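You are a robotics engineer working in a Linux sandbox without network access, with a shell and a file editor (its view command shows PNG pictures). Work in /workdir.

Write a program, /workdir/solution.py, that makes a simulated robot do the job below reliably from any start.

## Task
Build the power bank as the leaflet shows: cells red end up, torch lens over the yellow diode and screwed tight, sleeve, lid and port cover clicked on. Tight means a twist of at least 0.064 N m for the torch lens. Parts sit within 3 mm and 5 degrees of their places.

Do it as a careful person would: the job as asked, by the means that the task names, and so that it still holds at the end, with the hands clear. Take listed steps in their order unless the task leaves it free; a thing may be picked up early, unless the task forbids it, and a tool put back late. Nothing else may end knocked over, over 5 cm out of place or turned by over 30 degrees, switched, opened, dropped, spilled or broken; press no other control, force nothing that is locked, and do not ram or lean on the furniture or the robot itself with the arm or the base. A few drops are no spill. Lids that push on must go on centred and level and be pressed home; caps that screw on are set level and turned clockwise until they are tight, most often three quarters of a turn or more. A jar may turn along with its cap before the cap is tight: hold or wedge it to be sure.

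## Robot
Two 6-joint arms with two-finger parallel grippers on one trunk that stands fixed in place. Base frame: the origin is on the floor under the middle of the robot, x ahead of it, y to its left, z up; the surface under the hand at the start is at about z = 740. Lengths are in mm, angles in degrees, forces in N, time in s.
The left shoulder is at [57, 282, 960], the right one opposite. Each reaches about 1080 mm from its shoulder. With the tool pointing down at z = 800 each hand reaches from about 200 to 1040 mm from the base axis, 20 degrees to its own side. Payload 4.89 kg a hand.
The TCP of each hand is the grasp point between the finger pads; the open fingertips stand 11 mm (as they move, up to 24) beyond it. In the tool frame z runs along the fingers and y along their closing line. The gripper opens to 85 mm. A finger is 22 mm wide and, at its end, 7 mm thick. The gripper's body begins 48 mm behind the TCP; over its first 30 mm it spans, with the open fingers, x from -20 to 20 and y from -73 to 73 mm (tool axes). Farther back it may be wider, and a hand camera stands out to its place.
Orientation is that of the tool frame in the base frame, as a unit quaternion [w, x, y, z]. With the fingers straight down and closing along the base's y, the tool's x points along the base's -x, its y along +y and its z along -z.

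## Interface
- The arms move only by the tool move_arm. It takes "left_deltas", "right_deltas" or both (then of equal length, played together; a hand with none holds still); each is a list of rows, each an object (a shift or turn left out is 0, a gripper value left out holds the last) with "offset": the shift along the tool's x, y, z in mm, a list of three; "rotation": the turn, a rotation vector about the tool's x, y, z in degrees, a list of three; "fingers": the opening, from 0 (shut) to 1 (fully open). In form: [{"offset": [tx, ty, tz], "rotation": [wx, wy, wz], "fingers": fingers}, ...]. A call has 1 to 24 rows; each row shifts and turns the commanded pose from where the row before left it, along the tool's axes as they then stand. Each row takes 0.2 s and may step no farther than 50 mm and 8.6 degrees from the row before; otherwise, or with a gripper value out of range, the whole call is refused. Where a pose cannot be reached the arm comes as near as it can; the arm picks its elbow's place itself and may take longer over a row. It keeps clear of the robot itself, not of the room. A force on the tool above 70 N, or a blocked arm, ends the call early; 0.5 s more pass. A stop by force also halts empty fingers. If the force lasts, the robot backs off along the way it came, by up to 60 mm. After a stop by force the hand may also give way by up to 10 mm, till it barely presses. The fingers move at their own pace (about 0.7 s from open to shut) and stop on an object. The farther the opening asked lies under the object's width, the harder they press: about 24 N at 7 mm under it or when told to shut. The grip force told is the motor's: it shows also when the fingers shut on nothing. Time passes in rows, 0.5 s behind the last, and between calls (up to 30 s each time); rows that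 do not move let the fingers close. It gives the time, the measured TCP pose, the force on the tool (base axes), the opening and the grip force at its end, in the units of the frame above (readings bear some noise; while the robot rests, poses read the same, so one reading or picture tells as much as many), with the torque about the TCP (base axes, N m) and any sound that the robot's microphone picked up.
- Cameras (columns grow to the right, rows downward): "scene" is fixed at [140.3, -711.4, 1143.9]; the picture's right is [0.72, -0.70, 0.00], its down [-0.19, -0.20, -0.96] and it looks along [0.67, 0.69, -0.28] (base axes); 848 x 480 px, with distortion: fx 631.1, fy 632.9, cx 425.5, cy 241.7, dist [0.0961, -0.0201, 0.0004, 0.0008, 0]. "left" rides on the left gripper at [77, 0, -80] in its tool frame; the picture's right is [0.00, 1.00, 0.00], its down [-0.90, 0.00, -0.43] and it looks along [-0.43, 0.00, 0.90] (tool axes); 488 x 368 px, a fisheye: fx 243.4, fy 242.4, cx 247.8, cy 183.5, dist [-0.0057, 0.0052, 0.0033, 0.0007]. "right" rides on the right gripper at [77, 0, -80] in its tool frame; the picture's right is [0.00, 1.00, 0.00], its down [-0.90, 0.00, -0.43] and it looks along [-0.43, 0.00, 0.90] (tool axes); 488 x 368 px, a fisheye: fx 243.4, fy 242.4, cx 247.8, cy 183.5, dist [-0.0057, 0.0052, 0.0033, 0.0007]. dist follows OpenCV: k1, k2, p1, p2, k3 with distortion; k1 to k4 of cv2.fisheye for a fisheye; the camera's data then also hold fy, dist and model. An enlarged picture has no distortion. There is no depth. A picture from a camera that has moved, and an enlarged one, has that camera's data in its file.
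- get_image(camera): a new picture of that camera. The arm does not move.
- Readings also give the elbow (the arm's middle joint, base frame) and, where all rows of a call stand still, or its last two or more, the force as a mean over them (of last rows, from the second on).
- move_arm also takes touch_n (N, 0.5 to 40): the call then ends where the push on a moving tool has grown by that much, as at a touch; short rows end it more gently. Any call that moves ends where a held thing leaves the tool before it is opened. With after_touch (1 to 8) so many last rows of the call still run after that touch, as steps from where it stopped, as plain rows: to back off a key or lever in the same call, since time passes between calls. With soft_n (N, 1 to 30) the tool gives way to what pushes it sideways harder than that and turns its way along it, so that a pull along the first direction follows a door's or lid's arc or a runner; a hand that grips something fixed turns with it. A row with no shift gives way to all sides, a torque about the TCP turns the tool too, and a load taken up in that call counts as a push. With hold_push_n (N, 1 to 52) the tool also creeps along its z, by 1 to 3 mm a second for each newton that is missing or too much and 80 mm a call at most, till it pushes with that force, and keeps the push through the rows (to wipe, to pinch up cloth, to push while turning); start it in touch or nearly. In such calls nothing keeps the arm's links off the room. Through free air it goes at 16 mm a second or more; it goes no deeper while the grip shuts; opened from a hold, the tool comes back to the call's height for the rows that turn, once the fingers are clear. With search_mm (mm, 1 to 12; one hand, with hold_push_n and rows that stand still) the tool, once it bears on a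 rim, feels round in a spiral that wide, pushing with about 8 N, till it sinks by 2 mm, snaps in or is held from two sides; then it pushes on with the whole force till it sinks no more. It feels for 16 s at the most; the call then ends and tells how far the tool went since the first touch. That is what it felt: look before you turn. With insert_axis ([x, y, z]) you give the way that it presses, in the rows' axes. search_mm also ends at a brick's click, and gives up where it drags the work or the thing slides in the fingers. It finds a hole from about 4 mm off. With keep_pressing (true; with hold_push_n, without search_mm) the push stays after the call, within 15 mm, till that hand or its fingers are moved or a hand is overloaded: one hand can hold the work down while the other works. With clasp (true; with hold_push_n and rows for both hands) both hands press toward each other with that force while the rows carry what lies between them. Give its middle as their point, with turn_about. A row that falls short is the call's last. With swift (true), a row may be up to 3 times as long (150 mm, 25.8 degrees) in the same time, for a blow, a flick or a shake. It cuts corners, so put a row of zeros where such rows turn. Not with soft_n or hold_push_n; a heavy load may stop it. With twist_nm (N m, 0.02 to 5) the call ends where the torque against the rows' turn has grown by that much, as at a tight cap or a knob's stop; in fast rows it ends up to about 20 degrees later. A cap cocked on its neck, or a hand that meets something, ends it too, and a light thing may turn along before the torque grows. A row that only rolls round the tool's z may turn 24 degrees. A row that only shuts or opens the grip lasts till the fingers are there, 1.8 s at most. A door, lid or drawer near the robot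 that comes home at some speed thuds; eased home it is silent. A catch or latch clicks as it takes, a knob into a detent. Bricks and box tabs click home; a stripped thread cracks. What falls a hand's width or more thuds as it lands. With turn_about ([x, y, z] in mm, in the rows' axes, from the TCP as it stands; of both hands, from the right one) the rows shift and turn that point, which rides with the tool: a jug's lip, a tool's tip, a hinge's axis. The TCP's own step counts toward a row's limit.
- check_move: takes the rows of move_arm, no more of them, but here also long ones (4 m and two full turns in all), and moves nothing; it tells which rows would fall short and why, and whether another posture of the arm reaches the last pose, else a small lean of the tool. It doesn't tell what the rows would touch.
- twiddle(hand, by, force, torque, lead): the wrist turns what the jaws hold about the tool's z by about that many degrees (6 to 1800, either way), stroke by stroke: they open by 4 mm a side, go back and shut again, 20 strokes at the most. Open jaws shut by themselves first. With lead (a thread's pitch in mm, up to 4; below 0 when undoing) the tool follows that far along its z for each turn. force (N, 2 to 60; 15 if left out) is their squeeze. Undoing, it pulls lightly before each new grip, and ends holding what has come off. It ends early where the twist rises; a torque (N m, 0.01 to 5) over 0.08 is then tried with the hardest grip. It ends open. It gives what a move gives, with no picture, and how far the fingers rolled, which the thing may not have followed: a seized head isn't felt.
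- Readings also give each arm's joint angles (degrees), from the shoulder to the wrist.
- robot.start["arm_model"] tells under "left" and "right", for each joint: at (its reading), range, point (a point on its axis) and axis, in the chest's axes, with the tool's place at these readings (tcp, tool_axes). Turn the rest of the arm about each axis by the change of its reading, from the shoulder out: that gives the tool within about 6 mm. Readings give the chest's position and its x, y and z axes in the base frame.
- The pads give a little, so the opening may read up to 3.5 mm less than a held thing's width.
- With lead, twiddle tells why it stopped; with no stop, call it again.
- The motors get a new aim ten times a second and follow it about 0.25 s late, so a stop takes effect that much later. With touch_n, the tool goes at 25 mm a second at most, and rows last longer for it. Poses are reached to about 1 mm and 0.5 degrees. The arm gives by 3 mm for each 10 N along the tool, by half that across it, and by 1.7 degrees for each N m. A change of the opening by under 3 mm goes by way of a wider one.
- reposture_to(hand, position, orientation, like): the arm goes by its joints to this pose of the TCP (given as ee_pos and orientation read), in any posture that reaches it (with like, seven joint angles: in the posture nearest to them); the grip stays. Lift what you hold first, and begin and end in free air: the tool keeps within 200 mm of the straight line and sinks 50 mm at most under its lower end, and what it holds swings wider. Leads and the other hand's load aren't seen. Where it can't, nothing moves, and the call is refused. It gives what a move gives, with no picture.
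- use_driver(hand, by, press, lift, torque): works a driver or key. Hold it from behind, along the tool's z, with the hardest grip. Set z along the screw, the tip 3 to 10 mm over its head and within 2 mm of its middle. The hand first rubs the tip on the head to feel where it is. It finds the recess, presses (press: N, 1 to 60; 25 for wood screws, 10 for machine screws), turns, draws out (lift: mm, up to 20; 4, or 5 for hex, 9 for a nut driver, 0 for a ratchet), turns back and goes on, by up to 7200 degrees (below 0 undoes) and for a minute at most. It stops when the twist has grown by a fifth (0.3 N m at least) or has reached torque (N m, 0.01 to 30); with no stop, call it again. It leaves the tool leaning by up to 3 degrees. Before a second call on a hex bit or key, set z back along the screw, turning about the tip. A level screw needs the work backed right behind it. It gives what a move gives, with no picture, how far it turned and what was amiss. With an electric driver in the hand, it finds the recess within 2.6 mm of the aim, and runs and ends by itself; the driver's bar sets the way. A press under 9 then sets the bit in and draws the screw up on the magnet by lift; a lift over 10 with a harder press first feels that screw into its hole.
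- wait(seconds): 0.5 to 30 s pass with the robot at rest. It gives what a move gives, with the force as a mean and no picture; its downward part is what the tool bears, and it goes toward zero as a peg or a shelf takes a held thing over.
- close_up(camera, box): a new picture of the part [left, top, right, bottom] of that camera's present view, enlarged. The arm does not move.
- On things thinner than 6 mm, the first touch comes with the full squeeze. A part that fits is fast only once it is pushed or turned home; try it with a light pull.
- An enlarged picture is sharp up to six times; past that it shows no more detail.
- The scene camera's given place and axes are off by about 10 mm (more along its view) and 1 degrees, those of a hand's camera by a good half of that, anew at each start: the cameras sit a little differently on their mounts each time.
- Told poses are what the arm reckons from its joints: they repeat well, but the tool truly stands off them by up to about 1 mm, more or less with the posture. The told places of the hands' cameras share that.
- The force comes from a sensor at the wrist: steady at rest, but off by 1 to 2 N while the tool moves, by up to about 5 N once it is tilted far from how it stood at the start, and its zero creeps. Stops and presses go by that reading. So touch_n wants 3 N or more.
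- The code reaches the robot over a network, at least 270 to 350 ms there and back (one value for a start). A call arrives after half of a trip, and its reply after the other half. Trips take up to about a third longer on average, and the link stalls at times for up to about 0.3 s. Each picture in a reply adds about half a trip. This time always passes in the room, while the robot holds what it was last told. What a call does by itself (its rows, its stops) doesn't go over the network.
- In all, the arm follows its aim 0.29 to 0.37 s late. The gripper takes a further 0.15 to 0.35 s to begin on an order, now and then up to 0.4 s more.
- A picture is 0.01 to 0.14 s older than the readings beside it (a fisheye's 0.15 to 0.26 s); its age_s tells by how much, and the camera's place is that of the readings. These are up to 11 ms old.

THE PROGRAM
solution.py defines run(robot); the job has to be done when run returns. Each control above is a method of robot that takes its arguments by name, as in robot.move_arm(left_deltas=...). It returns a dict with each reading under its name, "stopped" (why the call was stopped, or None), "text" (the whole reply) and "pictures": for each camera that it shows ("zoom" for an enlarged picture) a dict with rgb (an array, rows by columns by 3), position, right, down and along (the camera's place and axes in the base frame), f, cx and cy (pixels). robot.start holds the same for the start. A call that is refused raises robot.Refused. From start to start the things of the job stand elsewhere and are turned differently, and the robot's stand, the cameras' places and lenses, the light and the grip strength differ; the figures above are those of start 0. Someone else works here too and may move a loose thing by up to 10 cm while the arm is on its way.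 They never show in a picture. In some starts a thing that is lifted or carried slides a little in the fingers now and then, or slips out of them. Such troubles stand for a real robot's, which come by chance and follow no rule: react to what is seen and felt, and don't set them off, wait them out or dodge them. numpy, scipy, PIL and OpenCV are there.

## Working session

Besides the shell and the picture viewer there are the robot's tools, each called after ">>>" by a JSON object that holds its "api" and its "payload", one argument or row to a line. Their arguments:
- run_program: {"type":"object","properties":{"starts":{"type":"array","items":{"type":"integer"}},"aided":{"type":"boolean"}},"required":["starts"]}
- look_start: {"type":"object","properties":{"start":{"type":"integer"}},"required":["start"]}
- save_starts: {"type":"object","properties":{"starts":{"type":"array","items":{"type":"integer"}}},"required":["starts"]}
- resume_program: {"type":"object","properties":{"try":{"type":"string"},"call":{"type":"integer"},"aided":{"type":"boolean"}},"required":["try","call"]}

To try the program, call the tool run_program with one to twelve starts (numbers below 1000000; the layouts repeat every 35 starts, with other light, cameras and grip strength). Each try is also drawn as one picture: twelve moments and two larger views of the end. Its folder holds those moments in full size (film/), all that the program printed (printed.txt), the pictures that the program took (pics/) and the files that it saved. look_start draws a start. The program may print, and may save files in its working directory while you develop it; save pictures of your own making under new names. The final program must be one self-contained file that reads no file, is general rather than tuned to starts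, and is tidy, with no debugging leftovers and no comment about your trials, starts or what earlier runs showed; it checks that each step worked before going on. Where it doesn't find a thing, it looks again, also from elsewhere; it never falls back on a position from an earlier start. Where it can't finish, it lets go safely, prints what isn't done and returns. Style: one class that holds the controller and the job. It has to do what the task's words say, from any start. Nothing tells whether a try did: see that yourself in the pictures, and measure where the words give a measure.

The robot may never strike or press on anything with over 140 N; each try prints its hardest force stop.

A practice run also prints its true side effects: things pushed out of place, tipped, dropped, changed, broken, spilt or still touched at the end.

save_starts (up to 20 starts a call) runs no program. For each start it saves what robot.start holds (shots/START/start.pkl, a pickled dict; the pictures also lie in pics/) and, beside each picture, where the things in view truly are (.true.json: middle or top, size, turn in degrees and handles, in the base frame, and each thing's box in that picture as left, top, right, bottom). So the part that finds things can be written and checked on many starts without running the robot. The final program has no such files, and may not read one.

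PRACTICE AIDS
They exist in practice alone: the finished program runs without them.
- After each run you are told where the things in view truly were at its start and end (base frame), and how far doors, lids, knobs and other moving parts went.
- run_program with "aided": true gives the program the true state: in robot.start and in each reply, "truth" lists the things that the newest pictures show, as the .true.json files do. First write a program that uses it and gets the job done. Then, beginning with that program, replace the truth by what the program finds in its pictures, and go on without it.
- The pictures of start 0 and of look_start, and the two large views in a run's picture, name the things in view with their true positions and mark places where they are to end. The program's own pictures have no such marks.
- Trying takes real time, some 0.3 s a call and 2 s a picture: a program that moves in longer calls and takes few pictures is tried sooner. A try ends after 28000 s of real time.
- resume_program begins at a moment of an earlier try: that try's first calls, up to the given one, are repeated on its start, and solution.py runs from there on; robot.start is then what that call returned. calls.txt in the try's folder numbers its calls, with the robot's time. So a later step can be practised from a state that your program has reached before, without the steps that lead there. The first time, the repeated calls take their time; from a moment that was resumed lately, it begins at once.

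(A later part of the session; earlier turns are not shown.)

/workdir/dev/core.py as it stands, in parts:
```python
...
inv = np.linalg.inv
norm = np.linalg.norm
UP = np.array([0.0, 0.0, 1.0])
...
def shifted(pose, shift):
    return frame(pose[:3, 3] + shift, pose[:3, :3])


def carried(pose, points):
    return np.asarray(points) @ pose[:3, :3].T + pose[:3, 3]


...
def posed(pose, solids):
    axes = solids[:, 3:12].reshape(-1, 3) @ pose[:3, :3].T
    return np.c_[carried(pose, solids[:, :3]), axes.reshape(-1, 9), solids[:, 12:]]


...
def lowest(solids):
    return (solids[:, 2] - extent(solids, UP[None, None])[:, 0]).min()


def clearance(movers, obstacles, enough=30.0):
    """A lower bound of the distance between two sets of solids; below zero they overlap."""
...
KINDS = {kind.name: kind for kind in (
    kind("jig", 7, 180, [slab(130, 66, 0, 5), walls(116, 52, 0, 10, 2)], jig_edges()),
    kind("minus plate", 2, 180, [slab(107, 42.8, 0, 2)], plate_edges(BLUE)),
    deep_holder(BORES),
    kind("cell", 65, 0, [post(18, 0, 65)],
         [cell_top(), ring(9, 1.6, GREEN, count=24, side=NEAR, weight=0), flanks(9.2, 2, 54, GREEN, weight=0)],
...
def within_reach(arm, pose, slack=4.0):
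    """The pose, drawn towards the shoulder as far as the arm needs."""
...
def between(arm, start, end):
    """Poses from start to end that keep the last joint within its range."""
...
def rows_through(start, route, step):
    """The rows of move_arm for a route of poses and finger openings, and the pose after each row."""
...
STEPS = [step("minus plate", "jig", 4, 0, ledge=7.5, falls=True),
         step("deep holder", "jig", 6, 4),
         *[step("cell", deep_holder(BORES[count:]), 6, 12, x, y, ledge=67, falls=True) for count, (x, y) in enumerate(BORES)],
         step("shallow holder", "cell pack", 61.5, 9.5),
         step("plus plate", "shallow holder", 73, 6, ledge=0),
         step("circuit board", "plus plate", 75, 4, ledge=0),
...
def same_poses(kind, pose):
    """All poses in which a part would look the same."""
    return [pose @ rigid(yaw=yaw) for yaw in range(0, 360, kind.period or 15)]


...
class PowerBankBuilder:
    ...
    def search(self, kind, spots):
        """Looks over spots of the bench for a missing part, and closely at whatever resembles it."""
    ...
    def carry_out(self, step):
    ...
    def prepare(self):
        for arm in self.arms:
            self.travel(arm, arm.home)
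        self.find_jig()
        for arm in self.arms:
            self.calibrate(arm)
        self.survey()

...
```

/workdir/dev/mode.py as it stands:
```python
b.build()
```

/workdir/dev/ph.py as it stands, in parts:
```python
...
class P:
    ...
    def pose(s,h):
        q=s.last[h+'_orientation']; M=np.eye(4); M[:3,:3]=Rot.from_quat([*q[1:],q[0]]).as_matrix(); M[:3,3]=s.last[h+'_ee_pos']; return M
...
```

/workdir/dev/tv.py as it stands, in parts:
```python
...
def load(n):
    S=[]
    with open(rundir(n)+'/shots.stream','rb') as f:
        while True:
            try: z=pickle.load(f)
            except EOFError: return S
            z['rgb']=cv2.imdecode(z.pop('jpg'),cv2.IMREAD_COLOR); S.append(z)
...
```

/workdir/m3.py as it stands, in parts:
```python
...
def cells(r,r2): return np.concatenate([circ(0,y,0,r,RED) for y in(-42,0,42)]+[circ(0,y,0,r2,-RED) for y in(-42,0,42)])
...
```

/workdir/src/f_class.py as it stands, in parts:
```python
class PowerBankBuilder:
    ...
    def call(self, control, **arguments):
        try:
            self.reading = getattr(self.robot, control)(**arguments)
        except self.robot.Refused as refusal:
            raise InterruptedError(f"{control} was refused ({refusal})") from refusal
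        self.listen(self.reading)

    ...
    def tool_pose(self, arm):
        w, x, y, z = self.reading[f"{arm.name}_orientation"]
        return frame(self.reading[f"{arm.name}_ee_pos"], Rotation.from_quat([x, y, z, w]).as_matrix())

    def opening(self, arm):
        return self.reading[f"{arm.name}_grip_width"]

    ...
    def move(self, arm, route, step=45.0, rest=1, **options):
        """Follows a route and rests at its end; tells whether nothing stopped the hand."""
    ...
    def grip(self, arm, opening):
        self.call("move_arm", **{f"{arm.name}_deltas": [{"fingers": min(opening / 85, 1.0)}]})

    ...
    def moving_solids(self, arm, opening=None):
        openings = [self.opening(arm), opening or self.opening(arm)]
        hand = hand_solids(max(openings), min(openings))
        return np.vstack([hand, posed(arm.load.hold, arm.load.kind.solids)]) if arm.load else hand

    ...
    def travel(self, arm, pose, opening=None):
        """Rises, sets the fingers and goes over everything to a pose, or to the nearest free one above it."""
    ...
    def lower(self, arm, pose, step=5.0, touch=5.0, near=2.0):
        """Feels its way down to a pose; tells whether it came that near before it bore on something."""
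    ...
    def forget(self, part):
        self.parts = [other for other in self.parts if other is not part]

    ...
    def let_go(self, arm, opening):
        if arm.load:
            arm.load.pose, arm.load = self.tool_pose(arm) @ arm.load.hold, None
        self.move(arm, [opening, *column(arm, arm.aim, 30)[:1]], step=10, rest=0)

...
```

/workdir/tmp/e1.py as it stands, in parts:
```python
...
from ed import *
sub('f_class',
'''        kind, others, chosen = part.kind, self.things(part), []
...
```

```bash
cd /workdir; sed -i "s/sub('f_class',/sub('f_class.py',/" tmp/e1.py; python tmp/e1.py; sh dev/build.sh; cd dev; OMP_NUM_THREADS=1 python iv.py 50/73:60,103,108,173,178; cd ..; cat > dev/mode_droptest.py <<'E'
# forced drops of cells along a carry: HEIGHT, STEP set before
def drop_one(height,step):
    kind=KINDS['cell']; st=STEPS[2+int(spy.rng.integers(10))]
    places=same_poses(kind,b.stack@st.offset)
    loose=sorted(b.loose(kind),key=lambda p:norm(p.pose[:3,3]-b.stack[:3,3]))
    plan=next(filter(None,(b.plan(p,places,True) for p in loose)),None)
    arm,part=plan.arm,plan.part
    b.travel(arm,plan.pick,plan.grasp.opening)
    b.lower(arm,plan.pick,10); b.grip(arm,0)
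    if abs(b.opening(arm)-18)>3:
        b.let_go(arm,40); b.forget(part); print('missed'); return
    arm.load,part.hold,part.width=part,plan.grasp.hold,18
    start=arm.aim; moving=b.moving_solids(arm)
    def aloft(pose):
        obstacles=b.obstacles(); pose=shifted(pose,UP*max(0,b.bench[2,3]+height-lowest(posed(pose,moving))))
        while clearance(posed(pose,moving),obstacles)<12: pose=shifted(pose,3*UP)
        return within_reach(arm,pose)
    up=aloft(start); cross=[aloft(p) for p in between(arm,up,aloft(plan.place))]
    rows,reached=rows_through(start,[up]+cross[1:],step)
    first=max(k for k,r in enumerate(reached) if r[2,3]<up[2,3]-10 or k==0) if height>50 else max(k for k,r in enumerate(reached) if r[2,3]<up[2,3]-1 or k==0)
    k=int(spy.rng.integers(max(first-1,0),len(rows)-1)); rows=rows[:k+4]; rows[k]['fingers']=26/85
    for i in range(0,len(rows),24): b.call('move_arm',**{arm.name+'_deltas':rows[i:i+24]})
    arm.aim=b.tool_pose(arm); arm.load=None; b.forget(part)
    where=carried(inv(b.bench),(reached[k]@part.hold)[:3,3])
    b.move(arm,[shifted(arm.aim,0*UP)],rest=5); b.move(arm,[shifted(arm.aim,60*UP)],rest=8)
    print('drop',k,len(reached),where.round(),b.reading.get('heard',''))
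for i in range(10): drop_one(HEIGHT,STEP)
for arm in b.arms: b.travel(arm,arm.home)
E
echo /workdir/runs/050_start66/states/76.pkl > dev/resume.txt; (echo 'HEIGHT,STEP=82,45'; cat dev/mode_droptest.py) > dev/mode.py
```

```text
50/73 60 cell mid [740.62 353.28 764.62] yaw -179 tilt 110 sc 0.93 vis 0.71 (10, 180) | was None 9s
50/73 103 cell mid [740.59 353.44 764.89] yaw -79 tilt 111 sc 0.94 vis 0.71 (10, 180) | was [740.24 354.5  765.57] tilt 88 8s
50/73 173 cell mid [740.52 353.27 764.66] yaw 173 tilt 110 sc 0.94 vis 0.72 (10, 180) | was None 8s
50/73 178 cell mid [740.75 353.41 764.71] yaw -162 tilt 110 sc 0.95 vis 0.69 (10, 180) | was None 7s
```

>>> {"api": "resume_program", "payload": {
  "try": "050_start66",
  "call": 76,
  "aided": true
}}

```text
start 66: the program ran to its end; ended at 375 s after 62 calls; force stops 0; side effects: pb cell4 on the floor; picture: runs/051_start66/film.png
truly, at the start (base frame, mm): minus plate middle [810.0, -250.0, 757.0], turned -90.0 degrees; deep cell holder middle [783.0, -117.0, 763.0], turned 64.0 degrees; battery cell middle [795.0, 205.0, 780.0], turned -90.0 degrees; battery cell middle [795.0, 163.0, 780.0], turned -43.0 degrees; battery cell middle [795.0, 121.0, 780.0], turned 4.0 degrees; battery cell middle [795.0, 79.0, 780.0], turned 51.0 degrees; battery cell middle [795.0, 37.0, 780.0], turned 98.0 degrees; battery cell middle [855.0, 205.0, 780.0], turned 145.0 degrees; battery cell middle [855.0, 163.0, 780.0], turned -168.0 degrees; battery cell middle [855.0, 121.0, 780.0], turned -121.0 degrees; battery cell middle [855.0, 79.0, 780.0], turned -74.0 degrees; battery cell middle [855.0, 37.0, 780.0], turned -27.0 degrees; shallow cell holder middle [753.0, -365.0, 758.0], turned 150.0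 degrees; plus plate middle [892.0, -390.0, 757.0], turned -90.0 degrees; circuit board middle [975.0, -250.0, 760.0], turned -90.0 degrees; case sleeve middle [965.0, 190.0, 785.0], turned -90.0 degrees
truly, at the end (base frame, mm): minus plate middle [915.0, -94.0, 753.0], turned -90.0 degrees; deep cell holder middle [916.0, -95.0, 769.0], turned 90.0 degrees; battery cell middle [821.0, -35.0, 768.0], turned -77.0 degrees; battery cell middle [968.0, -75.0, 780.0], turned -125.0 degrees; battery cell middle [871.0, -66.0, 780.0], turned -9.0 degrees; battery cell middle [801.0, -90.0, 757.0], turned -173.0 degrees; battery cell middle [418.0, 265.0, 9.0], turned -52.0 degrees; battery cell middle [941.0, 102.0, 757.0], turned -22.0 degrees; battery cell middle [904.0, 127.0, 757.0], turned -87.0 degrees; battery cell middle [897.0, -4.0, 757.0], turned 33.0 degrees; battery cell middle [841.0, -40.0, 757.0], turned 179.0 degrees; battery cell middle [817.0, -190.0, 757.0], turned 85.0 degrees; shallow cell holder middle [753.0, -365.0, 758.0], turned 150.0 degrees; plus plate middle [892.0, -390.0, 757.0], turned -90.0 degrees; circuit board middle [975.0, -250.0, 760.0], turned -90.0 degrees; case sleeve middle [967.0, 194.0, 785.0], turned -90.0 degrees
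drop 3 7 [-41.  62.  82.] 
drop 1 7 [-120.  132.   82.] thud
drop 2 7 [-46. 139.  82.] 
drop 3 8 [-84. 108.  82.] 
drop 3 7 [-40. 138.  82.] 
drop 6 10 [-55.  52.  82.] 
drop 3 8 [-48. 176.  82.] 
drop 8 11 [-18.  24.  82.] 
drop 3 11 [-44. 223.  82.] 
drop 7 11 [-47.  71.  82.] 
calls 138 pics 0 real s 114 cpu 3
```

```bash
cd /workdir; (echo 'HEIGHT,STEP=25,15'; cat dev/mode_droptest.py) > dev/mode.py
```

```text
(no output)
```

>>> {"api": "resume_program", "payload": {
  "try": "050_start66",
  "call": 76,
  "aided": true
}}

```text
start 66: the program ran to its end; ended at 390 s after 64 calls; force stops 0; side effects: none; picture: runs/052_start66/film.png
truly, at the start (base frame, mm): minus plate middle [810.0, -250.0, 757.0], turned -90.0 degrees; deep cell holder middle [783.0, -117.0, 763.0], turned 64.0 degrees; battery cell middle [795.0, 205.0, 780.0], turned -90.0 degrees; battery cell middle [795.0, 163.0, 780.0], turned -43.0 degrees; battery cell middle [795.0, 121.0, 780.0], turned 4.0 degrees; battery cell middle [795.0, 79.0, 780.0], turned 51.0 degrees; battery cell middle [795.0, 37.0, 780.0], turned 98.0 degrees; battery cell middle [855.0, 205.0, 780.0], turned 145.0 degrees; battery cell middle [855.0, 163.0, 780.0], turned -168.0 degrees; battery cell middle [855.0, 121.0, 780.0], turned -121.0 degrees; battery cell middle [855.0, 79.0, 780.0], turned -74.0 degrees; battery cell middle [855.0, 37.0, 780.0], turned -27.0 degrees; shallow cell holder middle [753.0, -365.0, 758.0], turned 150.0 degrees; plus plate middle [892.0, -390.0, 757.0], turned -90.0 degrees; circuit board middle [975.0, -250.0, 760.0], turned -90.0 degrees; case sleeve middle [965.0, 190.0, 785.0], turned -90.0 degrees
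truly, at the end (base frame, mm): minus plate middle [915.0, -94.0, 753.0], turned -90.0 degrees; deep cell holder middle [914.0, -96.0, 769.0], turned 90.0 degrees; battery cell middle [858.0, -6.0, 757.0], turned 114.0 degrees; battery cell middle [884.0, 36.0, 770.0], turned -113.0 degrees; battery cell middle [808.0, 80.0, 798.0], turned -31.0 degrees; battery cell middle [934.0, -23.0, 761.0], turned 90.0 degrees; battery cell middle [867.0, -113.0, 757.0], turned 178.0 degrees; battery cell middle [925.0, -116.0, 793.0], turned 38.0 degrees; battery cell middle [963.0, -70.0, 760.0], turned 20.0 degrees; battery cell middle [865.0, -44.0, 757.0], turned 157.0 degrees; battery cell middle [935.0, -4.0, 757.0], turned 74.0 degrees; battery cell middle [514.0, -27.0, 749.0], turned 1.0 degrees; shallow cell holder middle [753.0, -365.0, 758.0], turned 150.0 degrees; plus plate middle [892.0, -390.0, 757.0], turned -90.0 degrees; circuit board middle [975.0, -250.0, 760.0], turned -90.0 degrees; case sleeve middle [965.0, 190.0, 785.0], turned -90.0 degrees
drop 3 12 [-55. 121.  36.] 
drop 12 21 [-48.  34.  44.] 
drop 13 21 [-17.  54.  47.] 
drop 9 18 [-69. 102.  41.] 
drop 13 21 [-30.  84.  47.] 
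drop 4 27 [-109.  194.   35.] 
drop 22 27 [-1.  7. 49.] 
drop 13 27 [-70. 130.  41.] 
drop 27 30 [-14.   2.  50.] 
drop 18 27 [-33. 114.  44.] 
calls 140 pics 0 real s 149 cpu 3
```

>>> {"api": "resume_program", "payload": {
  "try": "050_start66",
  "call": 76,
  "aided": true
}}

```text
start 66: the program ran to its end; ended at 389 s after 63 calls; force stops 0; side effects: none; picture: runs/053_start66/film.png
truly, at the start (base frame, mm): minus plate middle [810.0, -250.0, 757.0], turned -90.0 degrees; deep cell holder middle [783.0, -117.0, 763.0], turned 64.0 degrees; battery cell middle [795.0, 205.0, 780.0], turned -90.0 degrees; battery cell middle [795.0, 163.0, 780.0], turned -43.0 degrees; battery cell middle [795.0, 121.0, 780.0], turned 4.0 degrees; battery cell middle [795.0, 79.0, 780.0], turned 51.0 degrees; battery cell middle [795.0, 37.0, 780.0], turned 98.0 degrees; battery cell middle [855.0, 205.0, 780.0], turned 145.0 degrees; battery cell middle [855.0, 163.0, 780.0], turned -168.0 degrees; battery cell middle [855.0, 121.0, 780.0], turned -121.0 degrees; battery cell middle [855.0, 79.0, 780.0], turned -74.0 degrees; battery cell middle [855.0, 37.0, 780.0], turned -27.0 degrees; shallow cell holder middle [753.0, -365.0, 758.0], turned 150.0 degrees; plus plate middle [892.0, -390.0, 757.0], turned -90.0 degrees; circuit board middle [975.0, -250.0, 760.0], turned -90.0 degrees; case sleeve middle [965.0, 190.0, 785.0], turned -90.0 degrees
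truly, at the end (base frame, mm): minus plate middle [915.0, -94.0, 753.0], turned -90.0 degrees; deep cell holder middle [916.0, -96.0, 769.0], turned 90.0 degrees; battery cell middle [862.0, 148.0, 775.0], turned -90.0 degrees; battery cell middle [970.0, -81.0, 757.0], turned 171.0 degrees; battery cell middle [858.0, -113.0, 766.0], turned -167.0 degrees; battery cell middle [845.0, -80.0, 757.0], turned 90.0 degrees; battery cell middle [925.0, -140.0, 793.0], turned 77.0 degrees; battery cell middle [911.0, -62.0, 816.0], turned 136.0 degrees; battery cell middle [881.0, 34.0, 768.0], turned -166.0 degrees; battery cell middle [846.0, 56.0, 775.0], turned 158.0 degrees; battery cell middle [908.0, 32.0, 757.0], turned -57.0 degrees; battery cell middle [924.0, -9.0, 757.0], turned -112.0 degrees; shallow cell holder middle [753.0, -365.0, 758.0], turned 150.0 degrees; plus plate middle [892.0, -390.0, 757.0], turned -90.0 degrees; circuit board middle [975.0, -250.0, 760.0], turned -90.0 degrees; case sleeve middle [965.0, 190.0, 785.0], turned -90.0 degrees
drop 4 12 [-45. 112.  37.] 
drop 15 18 [-7. 17. 49.] 
drop 14 21 [-13.  29.  50.] 
drop 15 21 [-41.  33.  46.] 
drop 5 21 [-52. 176.  36.] 
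drop 17 21 [-11.  53.  49.] 
drop 11 27 [-34. 153.  40.] 
drop 20 27 [-22.  48.  48.] 
drop 23 30 [-5. 33. 49.] 
drop 7 27 [-97. 242.  37.] 
calls 139 pics 0 real s 153 cpu 3
```

```bash
cd /workdir; python - <<'E'
s=open('dev/mode_droptest.py').read()
s=s.replace("""    print('drop',k,len(reached),where.round(),b.reading.get('heard',''))""","""    b.move(arm,[],rest=10)
    T=cells(); new=[t for t in T if all(norm(t-o)>3 for o in LASTC[0])]; gone=len(T)<len(LASTC[0]); LASTC[0]=T
    open('/workdir/tmp/drops.txt','a').write(f"{height} {step} {VIA} | {where.round().tolist()} | {[carried(inv(b.bench),t).round().tolist() for t in new]} | {'GONE' if gone else ''}\\n")""")
s=s.replace("def drop_one","""def cells():
    t=spy.r.get_image(camera='scene')['truth']; t=t if isinstance(t,list) else t['things']
    return [np.array(x['centre']) for x in t if 'battery' in x['name']]
LASTC=[cells()]
def drop_one""")
s=s.replace("cross=[aloft(p) for p in between(arm,up,aloft(plan.place))]","""end=aloft(plan.place)
    here=carried(inv(b.bench),start[:3,3]); mid=shifted(up,b.bench[:3,0]*(VIA-here[0])) if VIA is not None else up
    cross=[aloft(p) for p in (between(arm,up,mid)[:-1] if VIA is not None else [])+between(arm,mid,end)]""")
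open('dev/mode_droptest.py','w').write(s)
E
cat > dev/mode.py <<'E'
import json
cfg=json.load(open('/workdir/tmp/cfg.json')); HEIGHT,STEP,VIA=cfg[0]; json.dump(cfg[1:]+cfg[:1],open('/workdir/tmp/cfg.json','w'))
exec(open('/workdir/dev/mode_droptest.py').read())
E
echo '[[82,45,null],[25,15,null],[25,15,-20]]' > tmp/cfg.json; rm -f tmp/drops.txt
```

```text
(no output)
```

>>> {"api": "resume_program", "payload": {
  "try": "050_start66",
  "call": 76,
  "aided": true
}}

```text
start 66: the program ran to its end; ended at 403 s after 83 calls; force stops 0; side effects: none; picture: runs/054_start66/film.png
truly, at the start (base frame, mm): minus plate middle [810.0, -250.0, 757.0], turned -90.0 degrees; deep cell holder middle [783.0, -117.0, 763.0], turned 64.0 degrees; battery cell middle [795.0, 205.0, 780.0], turned -90.0 degrees; battery cell middle [795.0, 163.0, 780.0], turned -43.0 degrees; battery cell middle [795.0, 121.0, 780.0], turned 4.0 degrees; battery cell middle [795.0, 79.0, 780.0], turned 51.0 degrees; battery cell middle [795.0, 37.0, 780.0], turned 98.0 degrees; battery cell middle [855.0, 205.0, 780.0], turned 145.0 degrees; battery cell middle [855.0, 163.0, 780.0], turned -168.0 degrees; battery cell middle [855.0, 121.0, 780.0], turned -121.0 degrees; battery cell middle [855.0, 79.0, 780.0], turned -74.0 degrees; battery cell middle [855.0, 37.0, 780.0], turned -27.0 degrees; shallow cell holder middle [753.0, -365.0, 758.0], turned 150.0 degrees; plus plate middle [892.0, -390.0, 757.0], turned -90.0 degrees; circuit board middle [975.0, -250.0, 760.0], turned -90.0 degrees; case sleeve middle [965.0, 190.0, 785.0], turned -90.0 degrees
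truly, at the end (base frame, mm): minus plate middle [915.0, -94.0, 753.0], turned -90.0 degrees; deep cell holder middle [916.0, -96.0, 769.0], turned 90.0 degrees; battery cell middle [824.0, 121.0, 780.0], turned -110.0 degrees; battery cell middle [865.0, 26.0, 798.0], turned -56.0 degrees; battery cell middle [988.0, -26.0, 757.0], turned 69.0 degrees; battery cell middle [865.0, -27.0, 757.0], turned -43.0 degrees; battery cell middle [795.0, 37.0, 780.0], turned 106.0 degrees; battery cell middle [855.0, 204.0, 780.0], turned 146.0 degrees; battery cell middle [868.0, 62.0, 798.0], turned 176.0 degrees; battery cell middle [856.0, 121.0, 780.0], turned -127.0 degrees; battery cell middle [855.0, -10.0, 757.0], turned -43.0 degrees; battery cell middle [836.0, -191.0, 757.0], turned 90.0 degrees; shallow cell holder middle [753.0, -365.0, 758.0], turned 150.0 degrees; plus plate middle [892.0, -390.0, 757.0], turned -90.0 degrees; circuit board middle [975.0, -250.0, 760.0], turned -90.0 degrees; case sleeve middle [965.0, 190.0, 785.0], turned -90.0 degrees
calls 148 pics 0 real s 150 cpu 3
```

```bash
cd /workdir; cat tmp/drops.txt
```

```text
82 45 None | [-60.0, 131.0, 82.0] | [[-79.0, -96.0, 9.0]] | 
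82 45 None | [-120.0, 132.0, 41.0] | [] | 
82 45 None | [-44.0, 101.0, 82.0] | [[-51.0, 79.0, 9.0]] | 
82 45 None | [-33.0, 58.0, 82.0] | [[-48.0, 66.0, 9.0], [-58.0, 84.0, 9.0]] | 
82 45 None | [-60.0, 216.0, 41.0] | [] | 
82 45 None | [-33.0, 100.0, 82.0] | [[73.0, 69.0, 9.0]] | 
82 45 None | [-51.0, 175.0, 82.0] | [[-47.0, 157.0, 50.0]] | 
82 45 None | [-55.0, 129.0, 82.0] | [[-50.0, 121.0, 50.0]] | 
82 45 None | [-60.0, 299.0, 41.0] | [] | 
82 45 None | [-96.0, 223.0, 82.0] | [[-91.0, 216.0, 32.0]] | 
```

```bash
cd /workdir; python - <<'E'
s=open('dev/mode_droptest.py').read()
a=s.index("    first=max("); e=s.index("    k=int(")
s=s[:a]+"    first=min(k for k,r in enumerate(reached) if norm(r[:2,3]-start[:2,3])>4)\n"+s[e:]
s=s.replace("k=int(spy.rng.integers(max(first-1,0),len(rows)-1))","k=int(spy.rng.integers(first-(step>30),len(rows)-1))")
open('dev/mode_droptest.py','w').write(s)
E
cat > dev/mode.py <<'E'
import re as _re
N=int(_re.search(r'start(\d+)',os.getcwd()).group(1))
HEIGHT,STEP,VIA=[[82,45,None],[25,15,None],[25,15,-15],[25,8,None]][N%4]
b.prepare()
for st in STEPS[:2]: b.carry_out(st); b.steps_done+=1
exec(open('/workdir/dev/mode_droptest.py').read())
E
```

```text
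(no output)
```

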